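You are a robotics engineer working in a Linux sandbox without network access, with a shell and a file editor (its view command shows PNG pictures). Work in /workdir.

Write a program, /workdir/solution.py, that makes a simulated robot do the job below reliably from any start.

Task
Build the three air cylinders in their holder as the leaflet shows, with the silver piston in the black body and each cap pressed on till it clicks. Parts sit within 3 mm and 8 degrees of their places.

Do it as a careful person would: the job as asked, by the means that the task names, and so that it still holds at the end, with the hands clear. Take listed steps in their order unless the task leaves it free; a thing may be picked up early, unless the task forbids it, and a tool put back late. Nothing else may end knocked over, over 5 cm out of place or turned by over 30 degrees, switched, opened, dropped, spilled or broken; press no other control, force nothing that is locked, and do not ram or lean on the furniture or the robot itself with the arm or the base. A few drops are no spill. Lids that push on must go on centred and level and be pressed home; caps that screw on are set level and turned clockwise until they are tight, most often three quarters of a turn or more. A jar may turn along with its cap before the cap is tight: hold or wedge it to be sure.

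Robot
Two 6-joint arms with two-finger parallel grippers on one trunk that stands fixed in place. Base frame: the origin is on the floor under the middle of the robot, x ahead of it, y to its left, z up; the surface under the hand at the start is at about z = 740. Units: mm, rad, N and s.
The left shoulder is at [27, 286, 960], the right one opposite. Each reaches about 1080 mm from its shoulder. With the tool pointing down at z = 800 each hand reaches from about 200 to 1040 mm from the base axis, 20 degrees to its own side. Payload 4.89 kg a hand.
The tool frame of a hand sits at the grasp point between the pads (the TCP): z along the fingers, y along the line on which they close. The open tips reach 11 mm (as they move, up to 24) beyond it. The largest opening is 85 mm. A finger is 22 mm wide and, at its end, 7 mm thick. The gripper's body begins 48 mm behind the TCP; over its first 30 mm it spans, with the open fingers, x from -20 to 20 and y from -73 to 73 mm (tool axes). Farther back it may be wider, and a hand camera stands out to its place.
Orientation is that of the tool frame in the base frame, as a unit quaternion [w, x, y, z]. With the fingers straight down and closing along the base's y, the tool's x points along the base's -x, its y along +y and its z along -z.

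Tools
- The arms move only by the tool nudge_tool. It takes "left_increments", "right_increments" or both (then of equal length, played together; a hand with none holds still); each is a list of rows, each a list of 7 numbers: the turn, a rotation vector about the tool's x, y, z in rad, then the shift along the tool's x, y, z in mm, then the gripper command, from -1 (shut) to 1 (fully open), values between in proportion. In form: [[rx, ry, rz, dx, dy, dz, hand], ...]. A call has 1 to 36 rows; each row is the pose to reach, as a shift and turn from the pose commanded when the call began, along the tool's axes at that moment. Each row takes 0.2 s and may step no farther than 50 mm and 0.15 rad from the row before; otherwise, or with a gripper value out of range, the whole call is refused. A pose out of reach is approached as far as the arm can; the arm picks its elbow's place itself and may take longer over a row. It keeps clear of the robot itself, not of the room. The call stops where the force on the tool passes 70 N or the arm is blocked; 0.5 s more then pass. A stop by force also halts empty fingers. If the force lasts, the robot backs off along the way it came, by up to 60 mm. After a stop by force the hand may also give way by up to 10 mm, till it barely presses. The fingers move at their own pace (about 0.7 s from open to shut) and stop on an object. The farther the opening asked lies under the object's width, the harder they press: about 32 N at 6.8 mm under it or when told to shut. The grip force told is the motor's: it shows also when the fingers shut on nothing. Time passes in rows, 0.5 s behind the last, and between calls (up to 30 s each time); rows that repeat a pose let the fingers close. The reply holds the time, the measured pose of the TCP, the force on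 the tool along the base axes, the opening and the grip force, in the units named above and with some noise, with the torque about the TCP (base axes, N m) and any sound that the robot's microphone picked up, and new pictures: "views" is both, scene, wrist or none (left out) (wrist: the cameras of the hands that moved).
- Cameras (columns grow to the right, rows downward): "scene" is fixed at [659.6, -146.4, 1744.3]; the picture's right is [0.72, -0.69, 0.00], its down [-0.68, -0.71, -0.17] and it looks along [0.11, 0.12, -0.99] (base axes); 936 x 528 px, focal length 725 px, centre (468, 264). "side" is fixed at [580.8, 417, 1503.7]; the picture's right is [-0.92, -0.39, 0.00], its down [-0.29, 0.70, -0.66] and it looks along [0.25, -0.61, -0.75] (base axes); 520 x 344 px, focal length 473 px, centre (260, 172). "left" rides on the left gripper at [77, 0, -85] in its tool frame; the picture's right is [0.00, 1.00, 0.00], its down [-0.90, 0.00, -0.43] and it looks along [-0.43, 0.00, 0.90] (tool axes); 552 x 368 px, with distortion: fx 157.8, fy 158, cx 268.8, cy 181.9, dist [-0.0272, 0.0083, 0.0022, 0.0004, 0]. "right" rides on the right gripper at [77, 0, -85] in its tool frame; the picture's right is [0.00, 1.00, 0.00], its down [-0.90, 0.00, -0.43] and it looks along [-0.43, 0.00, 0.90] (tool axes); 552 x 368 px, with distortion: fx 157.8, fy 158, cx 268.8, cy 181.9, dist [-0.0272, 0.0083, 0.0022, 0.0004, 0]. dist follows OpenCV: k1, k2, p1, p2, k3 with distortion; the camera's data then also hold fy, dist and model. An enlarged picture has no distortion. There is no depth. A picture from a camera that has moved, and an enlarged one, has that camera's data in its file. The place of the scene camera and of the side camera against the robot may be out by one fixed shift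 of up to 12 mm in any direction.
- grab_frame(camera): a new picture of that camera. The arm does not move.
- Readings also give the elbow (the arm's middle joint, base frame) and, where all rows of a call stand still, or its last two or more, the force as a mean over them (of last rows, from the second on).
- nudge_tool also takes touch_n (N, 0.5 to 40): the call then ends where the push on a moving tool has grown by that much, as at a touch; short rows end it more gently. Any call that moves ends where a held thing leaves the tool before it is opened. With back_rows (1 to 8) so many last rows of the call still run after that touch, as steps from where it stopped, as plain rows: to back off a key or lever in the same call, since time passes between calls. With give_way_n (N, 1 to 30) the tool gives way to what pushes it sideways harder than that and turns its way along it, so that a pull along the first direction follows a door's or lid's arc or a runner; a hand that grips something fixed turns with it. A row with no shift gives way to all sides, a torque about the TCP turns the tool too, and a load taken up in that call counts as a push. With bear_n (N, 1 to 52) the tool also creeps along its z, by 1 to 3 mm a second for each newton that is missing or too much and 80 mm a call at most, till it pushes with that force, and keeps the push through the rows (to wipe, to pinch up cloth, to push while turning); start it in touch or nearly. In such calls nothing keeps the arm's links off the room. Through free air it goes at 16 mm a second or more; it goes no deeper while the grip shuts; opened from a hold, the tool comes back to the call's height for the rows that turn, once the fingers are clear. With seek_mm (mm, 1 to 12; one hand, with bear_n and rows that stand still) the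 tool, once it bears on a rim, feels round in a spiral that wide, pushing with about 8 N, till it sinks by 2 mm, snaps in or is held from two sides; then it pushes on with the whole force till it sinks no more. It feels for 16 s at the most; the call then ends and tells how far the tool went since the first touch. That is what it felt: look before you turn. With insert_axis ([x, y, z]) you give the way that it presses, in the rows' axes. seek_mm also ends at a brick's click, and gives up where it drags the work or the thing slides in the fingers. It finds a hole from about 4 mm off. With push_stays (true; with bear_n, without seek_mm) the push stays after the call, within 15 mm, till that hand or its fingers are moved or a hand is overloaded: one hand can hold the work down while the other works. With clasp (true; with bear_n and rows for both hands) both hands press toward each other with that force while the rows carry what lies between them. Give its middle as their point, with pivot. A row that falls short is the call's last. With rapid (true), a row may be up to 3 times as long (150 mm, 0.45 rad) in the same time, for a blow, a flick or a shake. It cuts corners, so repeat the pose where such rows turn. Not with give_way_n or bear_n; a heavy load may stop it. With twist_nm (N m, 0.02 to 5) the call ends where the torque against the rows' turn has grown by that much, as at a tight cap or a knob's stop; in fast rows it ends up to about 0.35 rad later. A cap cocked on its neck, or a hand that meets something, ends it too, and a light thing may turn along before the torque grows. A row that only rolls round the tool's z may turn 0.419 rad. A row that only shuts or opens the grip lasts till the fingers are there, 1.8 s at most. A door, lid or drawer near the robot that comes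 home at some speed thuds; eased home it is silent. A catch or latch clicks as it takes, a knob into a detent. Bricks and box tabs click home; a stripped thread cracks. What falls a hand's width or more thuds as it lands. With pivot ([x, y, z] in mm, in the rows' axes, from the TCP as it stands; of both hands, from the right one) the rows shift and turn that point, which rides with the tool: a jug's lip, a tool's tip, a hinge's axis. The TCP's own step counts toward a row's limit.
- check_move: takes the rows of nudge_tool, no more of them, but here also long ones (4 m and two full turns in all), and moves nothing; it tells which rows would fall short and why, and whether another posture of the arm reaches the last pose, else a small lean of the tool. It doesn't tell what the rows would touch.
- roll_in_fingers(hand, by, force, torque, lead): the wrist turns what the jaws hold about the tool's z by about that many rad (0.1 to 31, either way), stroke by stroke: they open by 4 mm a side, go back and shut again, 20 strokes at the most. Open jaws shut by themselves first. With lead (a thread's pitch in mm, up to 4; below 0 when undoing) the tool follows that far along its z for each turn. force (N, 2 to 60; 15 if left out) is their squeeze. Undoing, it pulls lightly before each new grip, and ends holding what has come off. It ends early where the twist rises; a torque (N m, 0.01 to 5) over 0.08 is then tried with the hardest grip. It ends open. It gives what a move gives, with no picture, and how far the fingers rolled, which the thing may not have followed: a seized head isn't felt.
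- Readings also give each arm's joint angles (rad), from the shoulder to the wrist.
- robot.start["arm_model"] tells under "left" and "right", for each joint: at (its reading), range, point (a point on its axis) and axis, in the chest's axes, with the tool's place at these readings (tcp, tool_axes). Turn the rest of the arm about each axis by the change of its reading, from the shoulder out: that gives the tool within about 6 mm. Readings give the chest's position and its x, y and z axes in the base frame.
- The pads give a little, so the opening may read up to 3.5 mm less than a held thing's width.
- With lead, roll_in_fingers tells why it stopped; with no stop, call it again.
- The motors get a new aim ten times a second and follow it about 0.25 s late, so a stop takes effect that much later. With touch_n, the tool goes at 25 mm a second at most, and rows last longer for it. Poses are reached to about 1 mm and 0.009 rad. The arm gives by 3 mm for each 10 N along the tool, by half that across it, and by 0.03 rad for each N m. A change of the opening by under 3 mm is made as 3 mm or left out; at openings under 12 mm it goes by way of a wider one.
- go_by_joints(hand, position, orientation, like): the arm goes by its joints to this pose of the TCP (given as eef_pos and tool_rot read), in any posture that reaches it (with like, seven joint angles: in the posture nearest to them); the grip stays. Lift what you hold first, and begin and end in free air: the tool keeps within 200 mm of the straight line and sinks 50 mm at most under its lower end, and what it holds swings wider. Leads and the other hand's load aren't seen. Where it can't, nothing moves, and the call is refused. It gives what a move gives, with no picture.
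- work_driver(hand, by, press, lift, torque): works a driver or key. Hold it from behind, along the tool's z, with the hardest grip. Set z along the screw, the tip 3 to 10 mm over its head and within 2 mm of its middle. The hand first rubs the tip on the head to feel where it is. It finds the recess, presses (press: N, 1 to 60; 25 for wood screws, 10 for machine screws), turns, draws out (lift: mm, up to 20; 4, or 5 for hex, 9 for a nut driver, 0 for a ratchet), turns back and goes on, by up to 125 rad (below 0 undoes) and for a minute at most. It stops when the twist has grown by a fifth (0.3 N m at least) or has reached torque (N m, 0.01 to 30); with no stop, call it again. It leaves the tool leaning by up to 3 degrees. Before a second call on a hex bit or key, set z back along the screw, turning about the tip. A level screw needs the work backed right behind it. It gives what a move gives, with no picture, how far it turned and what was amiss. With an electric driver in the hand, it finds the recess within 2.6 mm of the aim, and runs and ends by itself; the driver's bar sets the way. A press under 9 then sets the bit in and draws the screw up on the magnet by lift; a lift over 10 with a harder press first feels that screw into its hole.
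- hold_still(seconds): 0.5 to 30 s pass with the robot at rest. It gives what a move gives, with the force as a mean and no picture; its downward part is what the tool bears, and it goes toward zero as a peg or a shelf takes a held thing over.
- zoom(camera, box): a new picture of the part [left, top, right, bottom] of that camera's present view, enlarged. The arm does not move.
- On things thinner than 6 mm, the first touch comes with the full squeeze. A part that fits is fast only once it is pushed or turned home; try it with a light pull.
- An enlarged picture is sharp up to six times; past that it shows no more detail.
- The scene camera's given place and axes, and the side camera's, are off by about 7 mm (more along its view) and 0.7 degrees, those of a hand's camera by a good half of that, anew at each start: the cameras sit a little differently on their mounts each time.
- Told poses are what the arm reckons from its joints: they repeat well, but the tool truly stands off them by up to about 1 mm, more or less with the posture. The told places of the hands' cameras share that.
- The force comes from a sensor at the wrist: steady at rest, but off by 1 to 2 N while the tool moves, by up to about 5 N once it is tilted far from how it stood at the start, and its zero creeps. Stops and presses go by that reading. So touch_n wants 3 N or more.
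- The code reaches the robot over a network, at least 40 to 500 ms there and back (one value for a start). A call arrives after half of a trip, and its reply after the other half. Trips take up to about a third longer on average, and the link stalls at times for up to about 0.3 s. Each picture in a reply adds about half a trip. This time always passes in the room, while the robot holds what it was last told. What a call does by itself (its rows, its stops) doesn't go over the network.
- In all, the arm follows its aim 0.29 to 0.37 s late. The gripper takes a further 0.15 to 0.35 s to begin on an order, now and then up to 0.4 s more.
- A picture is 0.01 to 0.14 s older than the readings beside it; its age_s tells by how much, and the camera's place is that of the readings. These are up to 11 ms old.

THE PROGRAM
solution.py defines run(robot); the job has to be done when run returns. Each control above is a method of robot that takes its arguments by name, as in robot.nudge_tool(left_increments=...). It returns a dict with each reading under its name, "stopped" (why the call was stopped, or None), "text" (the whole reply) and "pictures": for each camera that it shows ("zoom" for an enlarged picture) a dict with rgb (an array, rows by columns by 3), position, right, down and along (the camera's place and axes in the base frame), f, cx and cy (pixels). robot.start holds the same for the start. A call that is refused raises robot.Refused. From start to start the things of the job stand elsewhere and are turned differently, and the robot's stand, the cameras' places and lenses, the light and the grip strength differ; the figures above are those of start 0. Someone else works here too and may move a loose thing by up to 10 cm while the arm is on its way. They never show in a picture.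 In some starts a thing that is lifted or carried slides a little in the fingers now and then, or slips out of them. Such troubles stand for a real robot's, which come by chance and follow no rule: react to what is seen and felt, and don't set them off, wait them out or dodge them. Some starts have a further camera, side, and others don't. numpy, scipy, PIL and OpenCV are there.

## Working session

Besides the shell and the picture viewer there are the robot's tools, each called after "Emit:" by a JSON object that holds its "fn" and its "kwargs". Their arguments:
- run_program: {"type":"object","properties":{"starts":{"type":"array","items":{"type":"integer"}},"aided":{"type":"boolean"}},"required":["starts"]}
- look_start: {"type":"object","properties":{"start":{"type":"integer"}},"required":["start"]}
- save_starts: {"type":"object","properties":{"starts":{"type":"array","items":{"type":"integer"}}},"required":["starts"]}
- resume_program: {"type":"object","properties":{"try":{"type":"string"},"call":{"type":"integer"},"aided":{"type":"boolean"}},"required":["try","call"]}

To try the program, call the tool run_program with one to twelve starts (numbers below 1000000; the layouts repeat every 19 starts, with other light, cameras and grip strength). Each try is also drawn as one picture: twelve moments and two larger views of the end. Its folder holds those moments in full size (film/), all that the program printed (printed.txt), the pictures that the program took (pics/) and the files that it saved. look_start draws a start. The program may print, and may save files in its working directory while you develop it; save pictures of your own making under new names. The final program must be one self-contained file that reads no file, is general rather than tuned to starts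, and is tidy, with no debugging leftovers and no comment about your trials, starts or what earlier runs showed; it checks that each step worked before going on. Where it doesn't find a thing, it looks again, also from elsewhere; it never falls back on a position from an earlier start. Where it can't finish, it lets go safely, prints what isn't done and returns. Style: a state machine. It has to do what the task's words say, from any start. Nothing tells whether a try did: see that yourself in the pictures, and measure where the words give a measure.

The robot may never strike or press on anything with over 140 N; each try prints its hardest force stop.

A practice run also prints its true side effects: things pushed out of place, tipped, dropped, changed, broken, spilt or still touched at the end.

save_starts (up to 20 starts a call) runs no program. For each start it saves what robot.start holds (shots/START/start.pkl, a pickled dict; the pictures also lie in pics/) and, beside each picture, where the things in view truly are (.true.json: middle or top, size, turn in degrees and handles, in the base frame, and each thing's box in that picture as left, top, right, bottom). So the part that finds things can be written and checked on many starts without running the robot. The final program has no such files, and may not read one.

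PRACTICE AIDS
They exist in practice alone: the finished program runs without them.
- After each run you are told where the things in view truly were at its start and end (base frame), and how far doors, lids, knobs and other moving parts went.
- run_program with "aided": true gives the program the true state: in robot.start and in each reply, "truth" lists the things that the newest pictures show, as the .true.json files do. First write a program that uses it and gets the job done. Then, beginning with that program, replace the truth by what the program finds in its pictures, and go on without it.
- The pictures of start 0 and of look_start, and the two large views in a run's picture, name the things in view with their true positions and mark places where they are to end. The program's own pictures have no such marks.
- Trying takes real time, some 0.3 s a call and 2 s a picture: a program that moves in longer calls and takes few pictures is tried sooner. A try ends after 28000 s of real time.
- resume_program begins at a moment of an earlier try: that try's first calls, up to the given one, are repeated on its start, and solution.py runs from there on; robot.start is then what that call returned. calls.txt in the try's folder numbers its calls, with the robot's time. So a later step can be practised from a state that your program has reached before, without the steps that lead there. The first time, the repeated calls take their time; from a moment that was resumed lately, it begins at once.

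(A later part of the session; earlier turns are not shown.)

```bash
cd /workdir; ls; wc -l src/* dev/*.py; cat dev/build.sh; ls runs
```

```text
dev
out
pics
runs
shots
solution.py
src
start0
   532 src/a_vision.py
   191 src/b_arm.py
   455 src/c_job.py
    33 dev/base.py
    49 dev/cal0.py
   126 dev/core1.py
    17 dev/e1.py
    83 dev/e2.py
    18 dev/feat.py
    17 dev/lay.py
   137 dev/mock.py
    23 dev/mock0.py
    16 dev/mont.py
    16 dev/ortho.py
    33 dev/prof.py
    30 dev/reach.py
    13 dev/sheet.py
    22 dev/t1.py
    29 dev/t2.py
   110 dev/vis.py
    48 dev/wrap.py
  1998 total
#!/bin/sh
# build.sh [extra files...] -> solution.py
cd /workdir; cat src/a_vision.py src/b_arm.py src/c_job.py "$@" > solution.py
002_start0
003_start0
004_start0
004_start1
004_start5
```

```bash
cd /workdir; cat src/a_vision.py
```

```text
"""Builds three air cylinders in their holder: bodies, pistons, springs, caps.

The scene camera gives a rough map. Each hand camera is calibrated on the holder's rings and then
measures the parts on the table, in the fingers and in the holder by fitting their outlines.
Lengths are in mm, angles in rad, forces in N; places are in the base frame unless said otherwise.
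"""

import itertools
import math
from dataclasses import dataclass, replace
from enum import Enum, auto

import cv2
import numpy as np
from scipy import ndimage
from scipy.optimize import least_squares
from scipy.spatial.transform import Rotation

AHEAD, LEFT, UP = np.eye(3)
TABLE_Z = 740.0
WORK_AREA = np.array([[560.0, -720.0], [1100.0, 420.0]])


# ------------------------------------------------------------------------------------ geometry

def unit(v):
    v = np.asarray(v, float)
    return v / np.maximum(np.linalg.norm(v, axis=-1, keepdims=True), 1e-9)


def turn(rotvec):
    return Rotation.from_rotvec(rotvec).as_matrix()


def at_height(point, z):
    return np.array([point[0], point[1], z])


def circle(count):
    angles = (np.arange(count) + 0.5) * 2 * math.pi / count
    return np.stack([np.cos(angles), np.sin(angles), 0 * angles], 1)


def grid(*axes):
    return np.stack(np.meshgrid(*axes, indexing="ij"), -1).astype(float)


def spread(radius, step):
    count = round(radius / step)
    return np.arange(-count, count + 1) * step


def tool_axes(yaw, lean=0.0):
    """Fingers down, camera behind them, their tips swung forward by lean."""
    return turn(UP * yaw) @ turn(-LEFT * lean) @ np.diag([-1.0, 1.0, -1.0])


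def tip_reach(gap):
    """How far the fingertips stand beyond the TCP."""
    return float(np.interp(gap, [0, 14, 30, 40, 50, 60, 85], [24.4, 24.4, 23.5, 22.5, 21.0, 18.9, 11.2]))


def finger_boxes(gap):
    """Pads, brackets, links and housing as (low corner, high corner) in the tool frame."""
    inner, tip = gap / 2, tip_reach(gap)
    half = np.array([[(-11.5, inner - 0.8, -20), (11.5, inner + 8, tip + 0.7)],
                     [(-9, inner + 5, -40), (9, inner + 15, tip - 7)],
                     [(-15, inner - 0.8, -70), (15, inner + 38, tip - 35)],
                     [(-25, 0, -200), (25, 75, -45)]])
    return np.concatenate([half, half * [1, -1, 1]])


# ----------------------------------------------------------------------------------- the parts

@dataclass(frozen=True, eq=False)
class Kind:
    """A round part. Heights count from its foot."""
    name: str
    paint: str
    radius: float
    height: float
    solids: tuple           # (inner radius, outer radius, from, to): what blocks the view
    rims: tuple             # (radius, height) of the circular edges
    walls: tuple            # (radius, from, to) of the cylinders that draw a silhouette
    blur: float = 0.08      # how far the edges in a picture stray from that outline
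    grip_width: float = 0.0
    grip_height: float = 0.0    # lowest corner of the fingers
    entry_z: float = 0.0        # foot when it first meets its mate
    release_z: float = 0.0      # foot when the fingers can bring it no deeper
    home_z: float = 0.0         # foot in the finished cylinder


def body_kind(paint, bore):
    return Kind(f"{paint} body", paint, 20, 25,
                solids=((16.8, 19.4, 0.5, 24.5), (bore + 1, 19.4, 0.5, 20.7)),
                rims=((20, 0.5), (20, 24.4), (16, 24.4), (bore, 20)), walls=((20, 0.5, 24.4),),
                grip_width=40, grip_height=12.5, entry_z=759, release_z=750, home_z=750)


def piston_kind(paint, head):
    return Kind(f"{paint} piston", paint, head, 40,
                solids=((0, head - 0.4, 0.4, 5.7), (0, 4.7, 5, 37), (0, 3.9, 36, 39.8)),
                rims=((head, 0.3), (head, 6), (4.1, 40)), walls=((5, 7, 37),),
                grip_width=10, grip_height=24.5, entry_z=771, release_z=754, home_z=754)


BODIES = (body_kind("red", 10.5), body_kind("black", 8.5), body_kind("silver", 10.5))
BLACK_PISTON, SILVER_PISTON = piston_kind("black", 10), piston_kind("silver", 8)
SPRING = Kind("spring", "wire", 7.3, 16, solids=((6.3, 6.9, 1.2, 14.7),),
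              rims=((7.25, 1.0), (7.25, 14.9), (6.0, 14.9)), walls=((7.2, 1, 15),), blur=0.2,
              grip_width=14.5, grip_height=6, entry_z=794, release_z=769, home_z=760)
CAP = Kind("cap", "blue", 20, 15, solids=((6.5, 19.2, 4.3, 14.7),),
           rims=((19.8, 15), (5.8, 14.5), (20, 4)), walls=((20, 4, 15),),
           grip_width=40, grip_height=6, entry_z=794, release_z=772.5, home_z=771)
RING = Kind("ring", "silver", 27, 9, solids=((21.5, 26.5, 0, 8),), rims=((20.58, 7.6), (26.98, 8.4)), walls=())
KINDS = (*BODIES, BLACK_PISTON, SILVER_PISTON, SPRING, CAP)


@dataclass(eq=False)
class Part:
    kind: Kind
    foot: np.ndarray
    axis: np.ndarray = None
    score: float = 0.0

    def __post_init__(self):
        self.axis = UP if self.axis is None else unit(self.axis)

    @property
    def centre(self):
        return self.foot + self.axis * self.kind.height / 2

    def moved(self, shift=0.0, rotation=np.eye(3)):
        """A copy, turned about its centre and shifted."""
        axis = rotation @ self.axis
        return replace(self, foot=self.centre + shift - axis * self.kind.height / 2, axis=axis)

    def distance(self, points):
        """From the points to the enclosing cylinder; below zero inside it."""
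        offset = points - self.centre
        along = offset @ self.axis
        across = np.linalg.norm(offset - along[..., None] * self.axis, axis=-1)
        return np.maximum(across - self.kind.radius, abs(along) - self.kind.height / 2)

    def hides(self, points, eye):
        start, ray = points - self.foot, unit(eye - points)
        start_z, ray_z = start @ self.axis, ray @ self.axis
        ray_z = np.where(abs(ray_z) < 1e-6, 1e-6, ray_z)
        start, ray = start - start_z[:, None] * self.axis, ray - ray_z[:, None] * self.axis
        a, b, c = (ray * ray).sum(1) + 1e-12, (start * ray).sum(1), (start * start).sum(1)
        hidden = np.zeros(len(points), bool)
        for inner, outer, low, high in self.kind.solids:
            enter, leave = np.maximum(np.sort([(low - start_z) / ray_z, (high - start_z) / ray_z], 0), 0)
            t = np.stack([enter, leave, np.clip(-b / a, enter, leave)])
            squares = (a * t + 2 * b) * t + c
            hidden |= (leave > enter) & (squares.min(0) < outer ** 2) & (squares.max(0) > inner ** 2)
        return hidden

    def frame(self, eye):
        """Own axes as rows: toward the eye, sideways, along the part."""
        side = unit(np.cross(self.axis, eye - self.foot + 1e-3))
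        return np.stack([np.cross(side, self.axis), side, self.axis])

    def outline(self, view, step, others=()):
        """The edge points that the view shows, and their normals in the picture."""
        frame = self.frame(view.position)
        eye = frame @ (view.position - self.foot)
        points, tangents = [], []
        for radius, z in self.kind.rims:
            spokes = circle(max(12, int(2 * math.pi * radius / step)))
            points.append(radius * spokes + z * UP)
            tangents.append(np.cross(UP, spokes))
        for (radius, low, high), side in itertools.product(self.kind.walls, (1, -1)):
            if eye[0] > 1.2 * radius:
                count, cosine = int((high - low) * unit(eye)[0] / step), radius / eye[0]
                heights = np.linspace(low, high, count + 2)[1:-1, None]
                points.append(radius * np.array([cosine, side * math.sqrt(1 - cosine ** 2), 0]) + heights * UP)
                tangents.append(np.tile(UP, (count, 1)))
        points, tangents = np.vstack(points) @ frame + self.foot, np.vstack(tangents) @ frame
        seen = view.shows(points, (self, *others))
        points, tangents = points[seen], tangents[seen]
        along = unit(view.project(points + 0.1 * tangents) - view.project(points))
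        return points, np.stack([along[:, 1], -along[:, 0]], 1)

    def filling(self, view):
        """Points inside the part's material that the view covers."""
        points = np.vstack([circle(12) * (inner + outer) / 2 + z * UP
                            for inner, outer, low, high in self.kind.solids
                            for z in np.linspace(low, high, 5)[1:-1]])
        points = points @ self.frame(view.position) + self.foot
        return points[view.shows(points)]


@dataclass
class Holder:
    """The plate with three rings; seat 0 is the left one."""
    x: float
    y: float
    yaw: float
    PITCH = 70.0
    FLOOR_Z = 750.0
    RIM_Z = 758.4

    @property
    def centre(self):
        return np.array([self.x, self.y, self.FLOOR_Z])

    def ring(self, seat):
        return Part(RING, self.centre + turn(UP * self.yaw) @ LEFT * self.PITCH * (1 - seat))

    def rings(self):
        return [self.ring(seat) for seat in range(3)]

    def outside(self, points):
        """Level distance from the plate and its two screw tabs."""
        local = abs((points - self.centre) @ turn(UP * self.yaw))[..., :2]
        return np.minimum((local - [36, 112]).max(-1), (local - [14, 137]).max(-1))

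    def distance(self, points):
        plate = np.maximum(self.outside(points), points[..., 2] - self.FLOOR_Z - 1)
        return np.min([plate] + [ring.distance(points) for ring in self.rings()], 0)


@dataclass
class Leaflet:
    """An A3 card that leans back, given by the middle of its lower edge."""
    x: float
    y: float
    yaw: float
    HALF_WIDTH = 210.0
    LEAN = 0.52

    @property
    def axes(self):
        """Columns: into the card, to the left, up its face."""
        return turn(UP * self.yaw) @ turn(LEFT * self.LEAN)

    def local(self, points):
        return (points - [self.x, self.y, TABLE_Z]) @ self.axes

    def distance(self, points):
        """To the card and the space behind it."""
        local = self.local(points)
        return np.maximum(-local[..., 0], abs(local[..., 1]) - self.HALF_WIDTH)

    def hides(self, points, eye):
        points, eye = self.local(points), self.local(eye)
        crossing = eye + (points - eye) * (eye[0] / (eye[0] - points[..., :1]))
        return (points[..., 0] > 0) & (abs(crossing[..., 1]) < self.HALF_WIDTH) & (crossing[..., 2] > 0)


# -------------------------------------------------------------------------------------- vision

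OPPONENT_COLOURS = np.array([[0.58, 0.58, 0.58], [1.6, -1.6, 0.0], [0.6, 0.6, -1.2]], np.float32)
FAINT_EDGE = 0.05


def sample(image, pixels):
    pixels = np.asarray(pixels, np.float32)
    values = cv2.remap(image, pixels.reshape(-1, pixels.shape[-2], 2), None, cv2.INTER_LINEAR,
                       borderMode=cv2.BORDER_REPLICATE)
    return values.reshape(pixels.shape[:-1] + image.shape[2:])


def edge_tensor(rgb, sigma):
    """Per pixel: the edge energy, and its share in the two doubled-angle directions."""
    image = cv2.GaussianBlur(np.sqrt(rgb.astype(np.float32) + 4) @ OPPONENT_COLOURS.T, (0, 0), sigma)
    gx, gy = (cv2.Sobel(image, -1, *order) * (sigma / 8) for order in ((1, 0), (0, 1)))
    return np.dstack([(gx * gx + gy * gy).sum(2), (gx * gx - gy * gy).sum(2), 2 * (gx * gy).sum(2)])


def aligned(tensor, normals):
    """Edge energy across the normals less that along them."""
    return (tensor[..., 1] * (normals[:, 0] ** 2 - normals[:, 1] ** 2)
            + tensor[..., 2] * 2 * normals[:, 0] * normals[:, 1])


def hue_of(rgb):
    return np.log((rgb[..., ::2] + 8.0) / (rgb[..., 1:2] + 8.0))


def has_hue(rgb, hue):
    return (abs(hue_of(rgb) - hue) < [0.11, 0.13]).all(-1)


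class View:
    """A picture without distortion and the pose of its camera."""

    def __init__(self, picture, correction=np.zeros(6), hand=None):
        self.rgb, self.focal = picture["rgb"], picture["f"]
        self.middle = np.array([picture["cx"], picture["cy"]])
        self.told_position = np.array(picture["position"], float)
        axes = np.stack([picture["right"], picture["down"], picture["along"]], 1)
        self.told_axes = Rotation.from_matrix(axes).as_matrix()
        self.hand = hand
        self.tensors = {}
        self.grain = max(0.04, 1.3 * math.sqrt(np.percentile(self.tensor(1)[..., 0], 25)))
        self.correct(correction)

    def correct(self, correction):
        """Applies a shift and a turn along the camera's own axes."""
        self.position = self.told_position + self.told_axes @ correction[:3]
        self.axes = self.told_axes @ turn(correction[3:])

    def project(self, points):
        local = (points - self.position) @ self.axes
        return local[..., :2] / np.maximum(local[..., 2:], 1e-3) * self.focal + self.middle

    def pixels_per_mm(self, point):
        return self.focal / ((point - self.position) @ self.axes[:, 2])

    def colours(self, points):
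        return sample(self.rgb, self.project(points)).astype(np.float32)

    def tensor(self, sigma):
        sigma = max(1.0, round(sigma * 2) / 2)
        if sigma not in self.tensors:
            self.tensors[sigma] = edge_tensor(self.rgb, sigma)
        return self.tensors[sigma]

    def shows(self, points, blockers=()):
        pixels = self.project(points)
        seen = ((pixels > 2) & (pixels < np.array(self.rgb.shape[1::-1]) - 3)).all(-1)
        for blocker in blockers:
            seen &= ~blocker.hides(points, self.position)
        if self.hand is not None:
            position, axes, gap = self.hand
            eye, rays = (self.position - position) @ axes, (points - self.position) @ axes + 1e-9
            for corners in finger_boxes(gap):
                a, b = (corners[0] - eye) / rays, (corners[1] - eye) / rays
                enter, leave = np.minimum(a, b).max(-1), np.maximum(a, b).min(-1)
                seen &= ~((enter < leave) & (enter < 1) & (leave > 0))
        return seen


def search(part, views, shifts, blur, others=(), handicap=0.0):
    """The copy of the part, among those shifted so, whose outline lies best on edges; scored -1 to 1."""
    scores = np.zeros(len(shifts)) - handicap
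    for view in views:
        points, normals = part.outline(view, 1.5, others)
        if len(points) >= 12:
            tensor = view.tensor(blur * view.pixels_per_mm(part.centre))
            tensor = sample(tensor, view.project(points + shifts[:, None]))
            scores += (aligned(tensor, normals) / (tensor[..., 0] + FAINT_EDGE ** 2)).mean(1) / len(views)
    return replace(part.moved(shifts[scores.argmax()]), score=float(scores.max()))


def search_level(part, views, radius, step, others=()):
    shifts = grid(spread(radius, step), spread(radius, step), [0]).reshape(-1, 3)
    return search(part, views, shifts, step / 2, others)


def nearest_edges(view, points, normals, span):
    """For each outline point the edge pixel across it, within about span mm, and the edge's strength."""
    scale = view.pixels_per_mm(points.mean(0))
    steps, pixels = spread(span * scale + 1, 0.5), view.project(points)
    tensor = sample(view.tensor(1), pixels + steps[:, None, None] * normals)
    energy = np.maximum(tensor[..., 0] + aligned(tensor, normals), 0) / 2
    strength = np.sqrt(energy)
    before, here, after = strength[:-2], strength[1:-1], strength[2:]
    peaks = (here >= before) & (here > after) & (energy > 0.72 * tensor[..., 0])[1:-1]
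    merit = peaks * np.sqrt(here) * np.exp(-(steps[1:-1, None] / (span * scale)) ** 2)
    best = merit.argmax(0), np.arange(len(points))
    curvature = np.minimum(before - 2 * here + after, -1e-9)[best]
    offset = steps[1:-1][best[0]] + 0.25 * np.clip((before - after)[best] / curvature, -1, 1)
    return pixels + offset[:, None] * normals, (peaks * here)[best]


def softened(errors, tolerance):
    """Errors whose squares grow only in proportion beyond the tolerance."""
    return errors / (1 + (errors / tolerance) ** 2) ** 0.25


def refine(part, views, freedoms, others=()):
    """Fits the outline to the edges. Each row of freedoms is a likely shift and turn of the part."""
    def posed(amounts):
        motion = amounts @ freedoms
        return part.moved(motion[:3], turn(motion[3:]))

    amounts = np.zeros(len(freedoms))
    for span in (1.2, 0.7, 0.5):
        now, matches = posed(amounts), []
        for view in views:
            points, normals = now.outline(view, 0.6, others)
            if len(points) >= 12:
                edges, strength = nearest_edges(view, points, normals, span)
                weights = strength / (strength + 3 * view.grain) / math.sqrt(len(points) / 10) / part.kind.blur
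                matches.append((view, points - now.centre, normals, edges, weights))

        def misfit(change):
            motion, errors = change @ freedoms, [amounts + change]
            for view, spokes, normals, edges, weights in matches:
                pixels = view.project(spokes @ turn(motion[3:]).T + now.centre + motion[:3])
                gaps = ((pixels - edges) * normals).sum(1) / view.pixels_per_mm(now.centre)
                errors.append(softened(gaps, span / 3) * weights)
            return np.concatenate(errors)

        amounts = amounts + least_squares(misfit, 0 * amounts).x
    return scored(posed(amounts), views, others)


def scored(part, views, others=()):
    """A copy whose score is the share of its outline that runs on sharp edges."""
    shares = []
    for view in views:
        points, normals = part.outline(view, 0.8, others)
        if len(points) < 12:
            shares.append(0.0)
            continue
        scale = view.pixels_per_mm(part.centre)
        slack = 0.4 + 0.6 / scale
        edges, strength = nearest_edges(view, points, normals, slack)
        near = np.linalg.norm(edges - view.project(points), axis=1) < slack * scale
        shares.append(np.mean(near * np.clip((strength - 1.8 * view.grain) / 0.1, 0, 1)))
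    return replace(part, score=float(np.mean(shares)) * (1.2 if part.kind is SPRING else 1))


def shift_freedoms(level, upward):
    return np.diag([level, level, upward, 0, 0, 0])[:3]


def paint_share(part, view, ground):
    """How much of the part's area looks like its paint, next to a table of the colour ground; 0 to 1."""
    points = part.filling(view)
    if len(points) < 8:
        return 0.0
    red, green, blue = (view.colours(points) + 4).T / (ground[:, None] + 4)
    is_red, is_blue = (red > 2 * green) & (red > 0.5), (blue > 2 * red) & (blue > 0.7)
    plain = ~is_red & ~is_blue
    dark = plain & (np.maximum(green, blue) < 0.55)
    busy = sample(view.tensor(1), view.project(points))[:, 0] > 0.35 ** 2
    metal = plain.mean() * min(1, 2 * np.mean(~dark))
    return float({"red": is_red.mean(), "blue": is_blue.mean(), "black": dark.mean(),
                  "silver": metal * min(1, 2.5 * np.mean(busy | (red > 1.06 * green))),
                  "wire": metal * min(1, 1.3 * busy.mean())}[part.kind.paint])


def find_holder(view, middle, half_size, step, yaws):
    """The best row of three bright rings in this area, and its contrast."""
    plane = grid(*(m + spread(h, step) for m, h in zip(middle, half_size)), [Holder.RIM_Z])[:, :, 0]
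    image = np.log(view.colours(plane)[..., 0] + 10)
    radii = np.linalg.norm(grid(spread(34, step), spread(34, step)), axis=-1)

    def band(inner, outer):
        kernel = ((radii >= inner) & (radii < outer)).astype(np.float32)
        return cv2.filter2D(image, -1, kernel / kernel.sum())

    rings = band(21.5, 26.5) - np.maximum(band(0, 18), band(29, 33))
    found = []
    for yaw in yaws:
        pitch = Holder.PITCH / step * np.array([-math.sin(yaw), math.cos(yaw)])
        row = (rings + ndimage.shift(rings, pitch, order=1) + ndimage.shift(rings, -pitch, order=1)) / 3
        x, y, _ = plane.reshape(-1, 3)[row.argmax()]
        found.append((Holder(x, y, yaw), float(row.max())))
    return max(found, key=lambda pair: pair[1])


def find_leaflet(view, holder):
    """The card behind the holder, by the step from table to paper along its lower edge and corners."""
    width = Leaflet.HALF_WIDTH
    border = [(0, y, 0) for y in spread(width - 10, 20)]
    border += [(0, side * width, z) for side in (1, -1) for z in range(15, 100, 10)]
    inward = np.array([UP if z == 0 else -np.sign(y) * LEFT for _, y, z in border])
    places = grid(holder.x + np.arange(40, 260, 3), holder.y + spread(200, 4), [TABLE_Z]).reshape(-1, 1, 3)
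    found = []
    for yaw in holder.yaw + spread(0.24, 0.02):
        axes = Leaflet(0, 0, yaw).axes
        paper, table = (np.log(view.colours(places + (border + side * 4 * inward) @ axes.T)[..., 0] + 10)
                        for side in (1, -1))
        contrast = np.clip(paper - table, -0.4, 0.4).mean(1)
        found.append((contrast.max(), Leaflet(*places[contrast.argmax(), 0, :2], yaw)))
    return max(found, key=lambda pair: pair[0])[1]


def table_hue(view, holder):
    """The table's hue in this camera, taken next to the holder."""
    points = grid(holder.x + spread(80, 4), holder.y + spread(180, 4), [TABLE_Z]).reshape(-1, 3)
    points = points[view.shows(points) & (holder.outside(points) > 8)]
    return np.median(hue_of(view.colours(points)), 0)


def round_spots(view, area):
    """Places in the area where edges run round a small or a large circle."""
    plane = grid(np.arange(*area[:, 0]), np.arange(*area[:, 1]), [TABLE_Z + 12])[:, :, 0]
    seen = view.shows(plane[::4, ::4]).repeat(4, 0).repeat(4, 1)[:len(plane), :plane.shape[1]]
    if not seen.any():
        return []
    crop = ndimage.find_objects(seen.astype(int))[0]
    plane, seen = plane[crop], seen[crop]
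    tensor = edge_tensor(view.colours(plane), 1.5)
    flow = tensor[..., 1:] * (seen / (tensor[..., 0] + 4 * FAINT_EDGE ** 2))[..., None]
    down, right = np.mgrid[-25:26, -25:26]
    spots = []
    for inner, outer in ((4, 10), (18, 22)):
        band = (np.hypot(down, right) >= inner) & (np.hypot(down, right) <= outer)
        kernel = band * np.exp(2j * np.arctan2(down, right)) / band.sum()
        roundness = cv2.filter2D(flow[..., 0], -1, kernel.real) + cv2.filter2D(flow[..., 1], -1, kernel.imag)
        peaks = (roundness == ndimage.maximum_filter(roundness, 17)) & (roundness > 0.12) & seen
        spots += [(point, outer) for point in plane[peaks]]
    return spots


def find_parts(view, area, hue, holder, leaflet):
    """Upright parts on the table, each with a score; overlapping readings are still included."""
    found = []
    for spot, size in round_spots(view, area):
        around = at_height(spot, TABLE_Z) + circle(48) * (size + 14)
        around = around[view.shows(around, [leaflet]) & (holder.outside(around) > 0)]
        if len(around) < 12 or holder.outside(spot) < 0 or leaflet.hides(spot, view.position):
            continue
        colours = view.colours(around)
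        bare = has_hue(colours, hue)
        if bare.mean() < 0.4:
            continue
        for kind in KINDS:
            if (kind.radius > 15) == (size > 15):
                part = search_level(Part(kind, at_height(spot, TABLE_Z)), [view], 12, 2)
                part = scored(search_level(part, [view], 1.5, 0.5), [view])
                part.score *= paint_share(part, view, np.median(colours[bare], 0))
                whole = view.shows(part.foot + circle(8) * kind.radius).mean() > 0.7
                if part.score > 0.3 and whole and holder.outside(part.foot) > kind.radius - 10:
                    found.append(part)
    return found


def best_readings(parts):
    """Of readings that overlap, the one that explains the most."""
    kept = []
    for part in sorted(parts, key=lambda p: -p.score * math.sqrt(p.kind.radius) * (p.score > 0.4) - p.score):
        if all(other.distance(part.centre) > part.kind.radius - 3 for other in kept):
            kept.append(part)
    return kept
```

```bash
cd /workdir; cat src/b_arm.py; cat dev/wrap.py
```

```text
def refine_camera(views, holder):
    """One correction for all these hand views of the rings, and the holder as that hand sees it."""
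    def ring_feet(values):
        return np.array([ring.foot for ring in Holder(*values[6:]).rings()])

    def solve(values, matches, tolerance):
        def misfit(values):
            feet, errors = ring_feet(values), [values[:3] / 40, values[3:6] / 0.08]
            for view in views:
                view.correct(values[:6])
            for view, seat, points, normals, pixels, weights in matches:
                errors.append(((view.project(feet[seat] + points) - pixels) * normals).sum(1) * weights)
            return np.concatenate(errors)

        values = least_squares(misfit, values, loss="soft_l1", f_scale=tolerance, x_scale="jac").x
        misfit(values)
        return values

    matches, middles = [], np.tile(UP * (Holder.RIM_Z - Holder.FLOOR_Z), (2, 1))
    for view in views:
        rough, _ = find_holder(view, holder.centre[:2], (75, 145), 1, holder.yaw + spread(0.04, 0.02))
        for seat, ring in enumerate(rough.rings()):
            ring = search_level(ring, [view], 6, 1)
            if ring.score > 0.25:
                matches.append((view, seat, middles, np.eye(2), view.project(ring.foot + middles), 1.0))
    values = solve(np.r_[np.zeros(6), holder.x, holder.y, holder.yaw], matches, 1.0)
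    for span in (1.5, 0.9, 0.6, 0.5):
        matches = []
        for view, (seat, ring) in itertools.product(views, enumerate(Holder(*values[6:]).rings())):
            points, normals = ring.outline(view, 1.5)
            if len(points) >= 12:
                edges, strength = nearest_edges(view, points, normals, span)
                matches.append((view, seat, points - ring.foot, normals, edges, strength / (strength + 0.2)))
        values = solve(values, matches, span / 2)
    return values[:6], Holder(*values[6:])


def fit_held(expected, view, side, others=()):
    """The part in the fingers, which may have slid along the pads or turned about the line between them."""
    forward = np.cross(side, UP)

    def fitted(part, level, upward, tilt):
        freedoms = [[*forward * level, 0, 0, 0], [*UP * upward, 0, 0, 0], [*side * 0.3, 0, 0, 0],
                    [0, 0, 0, *side * tilt]]
        return refine(part, [view], np.array(freedoms), others)

    steps = grid(spread(6, 1), spread(12, 1)).reshape(-1, 2)
    guesses = [search(expected.moved(0, turn(side * tilt)), [view], steps @ [forward, UP], 0.5, others,
                      handicap=0.2 * abs(tilt) + abs(steps) @ [0.025, 0.008]) for tilt in spread(0.56, 0.07)]
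    steady = fitted(expected, 0.3, 0.4, 0.003)
    slid = fitted(max(guesses, key=lambda guess: guess.score), 1.0, 2.0, 0.06)
    return slid if slid.score > steady.score + 0.1 else steady


# ---------------------------------------------------------------------------------------- arms

class Setback(Exception):
    """Something did not go as planned; the job has to take stock again."""


@dataclass(frozen=True, eq=False)
class Pose:
    position: np.ndarray
    yaw: float = 0.0
    lean: float = 0.0

    @property
    def axes(self):
        return tool_axes(self.yaw, self.lean)

    def shifted(self, shift):
        return replace(self, position=self.position + shift)

    def raised_to(self, z):
        return self.shifted(UP * max(0.0, z - self.position[2]))

    def toward(self, other, share):
        return Pose(self.position + share * (other.position - self.position),
                    self.yaw + share * (other.yaw - self.yaw), self.lean + share * (other.lean - self.lean))


def hand_points(pose, gap):
    """Points on the fingers, the housing and the camera."""
    boxes = [*finger_boxes(gap), np.array([(55, -25, -125), (105, 25, -72)])]
    points = [grid(*(np.linspace(*span, count) for span, count in zip(box.T, (4, 3, 4)))) for box in boxes]
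    return np.reshape(points, (-1, 3)) @ pose.axes.T + pose.position


class Arm:
    FULL_STRETCH = 806.0
    HAND_LENGTH, WRIST_LENGTH, SIDE_STEP = 242.0, 100.0, 134.0
    FULL_GAP = 85.0
    ROWS_PER_CALL = 21

    def __init__(self, robot, side):
        self.robot, self.side, self.sign = robot, side, 1 if side == "left" else -1
        start = robot.start
        self.shoulder = np.add(start["chest position"], start["arm_model"][side]["point"][0])
        self.home = Pose(self.shoulder + [340, -90 * self.sign, 20])
        self.read(start)
        self.aim, self.aim_axes = Pose(self.position), self.axes
        self.opening, self.sounds = self.FULL_GAP, ""
        self.lens = start["pictures"][side]
        mounted = View(self.lens)
        self.camera_offset = (mounted.position - self.position) @ self.axes
        self.camera_axes = self.axes.T @ mounted.axes
        self.correction, self.holder, self.hue = np.zeros(6), None, None

    def read(self, reply):
        w, *xyz = reply[f"{self.side}_tool_rot"]
        self.position = np.array(reply[f"{self.side}_eef_pos"], float)
        self.axes = Rotation.from_quat([*xyz, w]).as_matrix()
        self.gap = reply[f"{self.side}_finger_gap"]

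    def bearing(self, point):
        return math.atan2(point[1] - self.shoulder[1], point[0] - self.shoulder[0])

    def reaches(self, pose):
        fingers = pose.axes[:, 2]
        wrist = pose.position - self.HAND_LENGTH * fingers - self.shoulder
        offset = -self.SIDE_STEP * self.sign
        heading = math.atan2(wrist[1], wrist[0]) - math.asin(offset / math.hypot(*wrist[:2]))
        normal = np.array([-math.sin(heading), math.cos(heading), 0])
        stretch = wrist - offset * normal - self.WRIST_LENGTH * unit(np.cross(fingers, normal))
        return np.linalg.norm(stretch) <= self.FULL_STRETCH

    def in_tool_frame(self, part):
        return replace(part, foot=(part.foot - self.position) @ self.axes, axis=part.axis @ self.axes)

    def in_base_frame(self, part):
        return replace(part, foot=self.axes @ part.foot + self.position, axis=self.axes @ part.axis)

    def path(self, goals, step):
        """Poses from the present aim through the goals, each within one row of the last."""
        poses = [self.aim]
        for goal in goals:
            last = poses[-1]
            count = max(1, math.ceil(np.linalg.norm(goal.position - last.position) / step),
                        math.ceil(math.hypot(goal.yaw - last.yaw, goal.lean - last.lean) / 0.135))
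            poses += [last.toward(goal, (i + 1) / count) for i in range(count)]
        return poses[1:]

    def play(self, poses, **options):
        """Runs the poses as rows. True if a touch, where one was asked for, ended them."""
        for first in range(0, len(poses), self.ROWS_PER_CALL):
            chunk = poses[first:first + self.ROWS_PER_CALL]
            rows = [[*Rotation.from_matrix(self.aim_axes.T @ pose.axes).as_rotvec().tolist(),
                     *((pose.position - self.aim.position) @ self.aim_axes).tolist(),
                     2 * self.opening / self.FULL_GAP - 1] for pose in chunk]
            reply = self.robot.nudge_tool(**{f"{self.side}_increments": rows}, **options)
            self.read(reply)
            self.follow_aim(chunk, bool(reply["stopped"]))
            self.sounds += "".join(line for line in reply["text"].splitlines() if line.startswith("heard"))
            if reply["stopped"]:
                if not options:
                    raise Setback(reply["stopped"])
                return True
        return False

    def follow_aim(self, poses, stopped):
        """Rows count from the commanded pose, which is not told but lies close to the measured one."""
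        aim = poses[-1]
        if stopped:
            aim = min([self.aim, *poses], key=lambda pose: np.linalg.norm(pose.position - self.position)
                      + 100 * np.linalg.norm(pose.axes - self.axes))
        self.aim = replace(aim, position=self.position + np.clip(aim.position - self.position, -0.6, 0.6))
        twist = Rotation.from_matrix(self.axes.T @ aim.axes).as_rotvec()
        self.aim_axes = self.axes @ turn(np.clip(twist, -0.007, 0.007))

    def move(self, *goals, step=45, **options):
        """Goes through the goals and comes to rest."""
        return self.play(self.path(goals, step) + [goals[-1]], **options)

    def set_fingers(self, opening):
        self.opening = opening
        self.play([self.aim])

    def press_down(self, force, **options):
        self.play([self.aim] * 8, bear_n=force, insert_axis=(-UP @ self.aim_axes).tolist(), **options)

    def look(self, point, half_height):
        """An enlarged picture of what lies within half_height mm of the point."""
        local = ((point - self.position) @ self.axes - self.camera_offset) @ self.camera_axes
        middle = local[:2] / local[2] * self.lens["f"] + [self.lens["cx"], self.lens["cy"]]
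        size = np.array(self.lens["rgb"].shape[1::-1])
        half = size / 2 * np.clip(self.lens["f"] * half_height / local[2] / (size[1] / 2), 1 / 6, 0.8)
        middle = np.clip(middle, half, size - half)
        reply = self.robot.zoom(camera=self.side, box=[int(v) for v in (*(middle - half), *(middle + half))])
        return View(reply["pictures"]["zoom"], self.correction, (self.position, self.axes, self.gap))


# ---- development logging
import pickle as _pk, time as _tm
np.set_printoptions(suppress=True, precision=2, linewidth=200)
class _Spy:
    def __init__(s, robot):
        s._r = robot; s.start = robot.start; s.Refused = robot.Refused; s.log = [('start', {}, s._slim(robot.start))]; s.t = 0
    def _slim(s, r):
        r = dict(r)
        r['pictures'] = {c: {k: (cv2.imencode('.png', v)[1] if k == 'rgb' else v) for k, v in p.items()} for c, p in (r.get('pictures') or {}).items()}
        return r
    def __getattr__(s, name):
        def call(**kw):
            r = getattr(s._r, name)(**kw); s.log.append((name, kw, s._slim(r))); s.t = r.get('time', s.t)
            if name == 'nudge_tool':
                ex = [l[:150] for l in r['text'].split('\n') if not l.startswith(('left_', 'right_', 'chest', 'time')) and 'changed by as much' not in l]
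                if ex: print('      #%d' % (len(s.log) - 1), ex)
            return r
        return call
def _trace(name):
    f = getattr(Job, name)
    def g(s):
        n = len(s.robot.log); step = '%s%d' % (s.kind.name, s.seat) if s.steps else ''
        held = s.held
        try:
            out = f(s)
        finally:
            info = ''
            if name == 'calibrate': info = [(a.correction[:3].round(1).tolist(), a.holder and a.holder.centre[:2].round(1).tolist()) for a in s.arms]
            if name in ('survey', 'search'): info = ' '.join('%s:%.2f' % (p.kind.name[0] + p.kind.name.split()[-1][:2], p.score) for p in s.loose)
            if name == 'locate' and s.grasp: info = '%s lean %.2f yaw %.2f cost %.0f %s %.2f' % (s.arm.side, s.grasp.lean, s.grasp.yaw, s.grasp.cost, s.grasp.part.foot[:2].round(), s.grasp.part.score)
            if name == 'pick': info = 'gap %.1f' % s.arm.gap
            if name == 'align' and s.held is not None: info = 'slid %s tilt %.1f score %.2f' % (s.held.centre - held.centre, np.degrees(np.cross(held.axis, s.held.axis)[1]), s.held.score)
            if name in ('insert', 'press') and s.held is not None: info = 'off %s z %.1f' % ((s.arm.in_base_frame(s.held).foot - s.goal)[:2], s.foot_height())
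            if name == 'verify' and step: info = [(p.foot[:2].round(1).tolist(), round(p.score, 2)) for p in s.stacks[int(step[-1])]]
            if name not in ('choose', 'release'): print('%5.0f #%d %s %s' % (s.robot.t, n, step, name), info)
        return out
    setattr(Job, name, g)
for _s in State:
    if _s is not State.DONE: _trace(_s.name.lower())
def run(robot):
    spy = _Spy(robot); t0 = _tm.time()
    try:
        Job(spy).run()
    finally:
        print('wall', round(_tm.time() - t0), 'cpu', round(_tm.process_time()))
        if not hasattr(robot, 'is_mock'): _pk.dump(spy.log, open('log.pkl', 'wb'))
```

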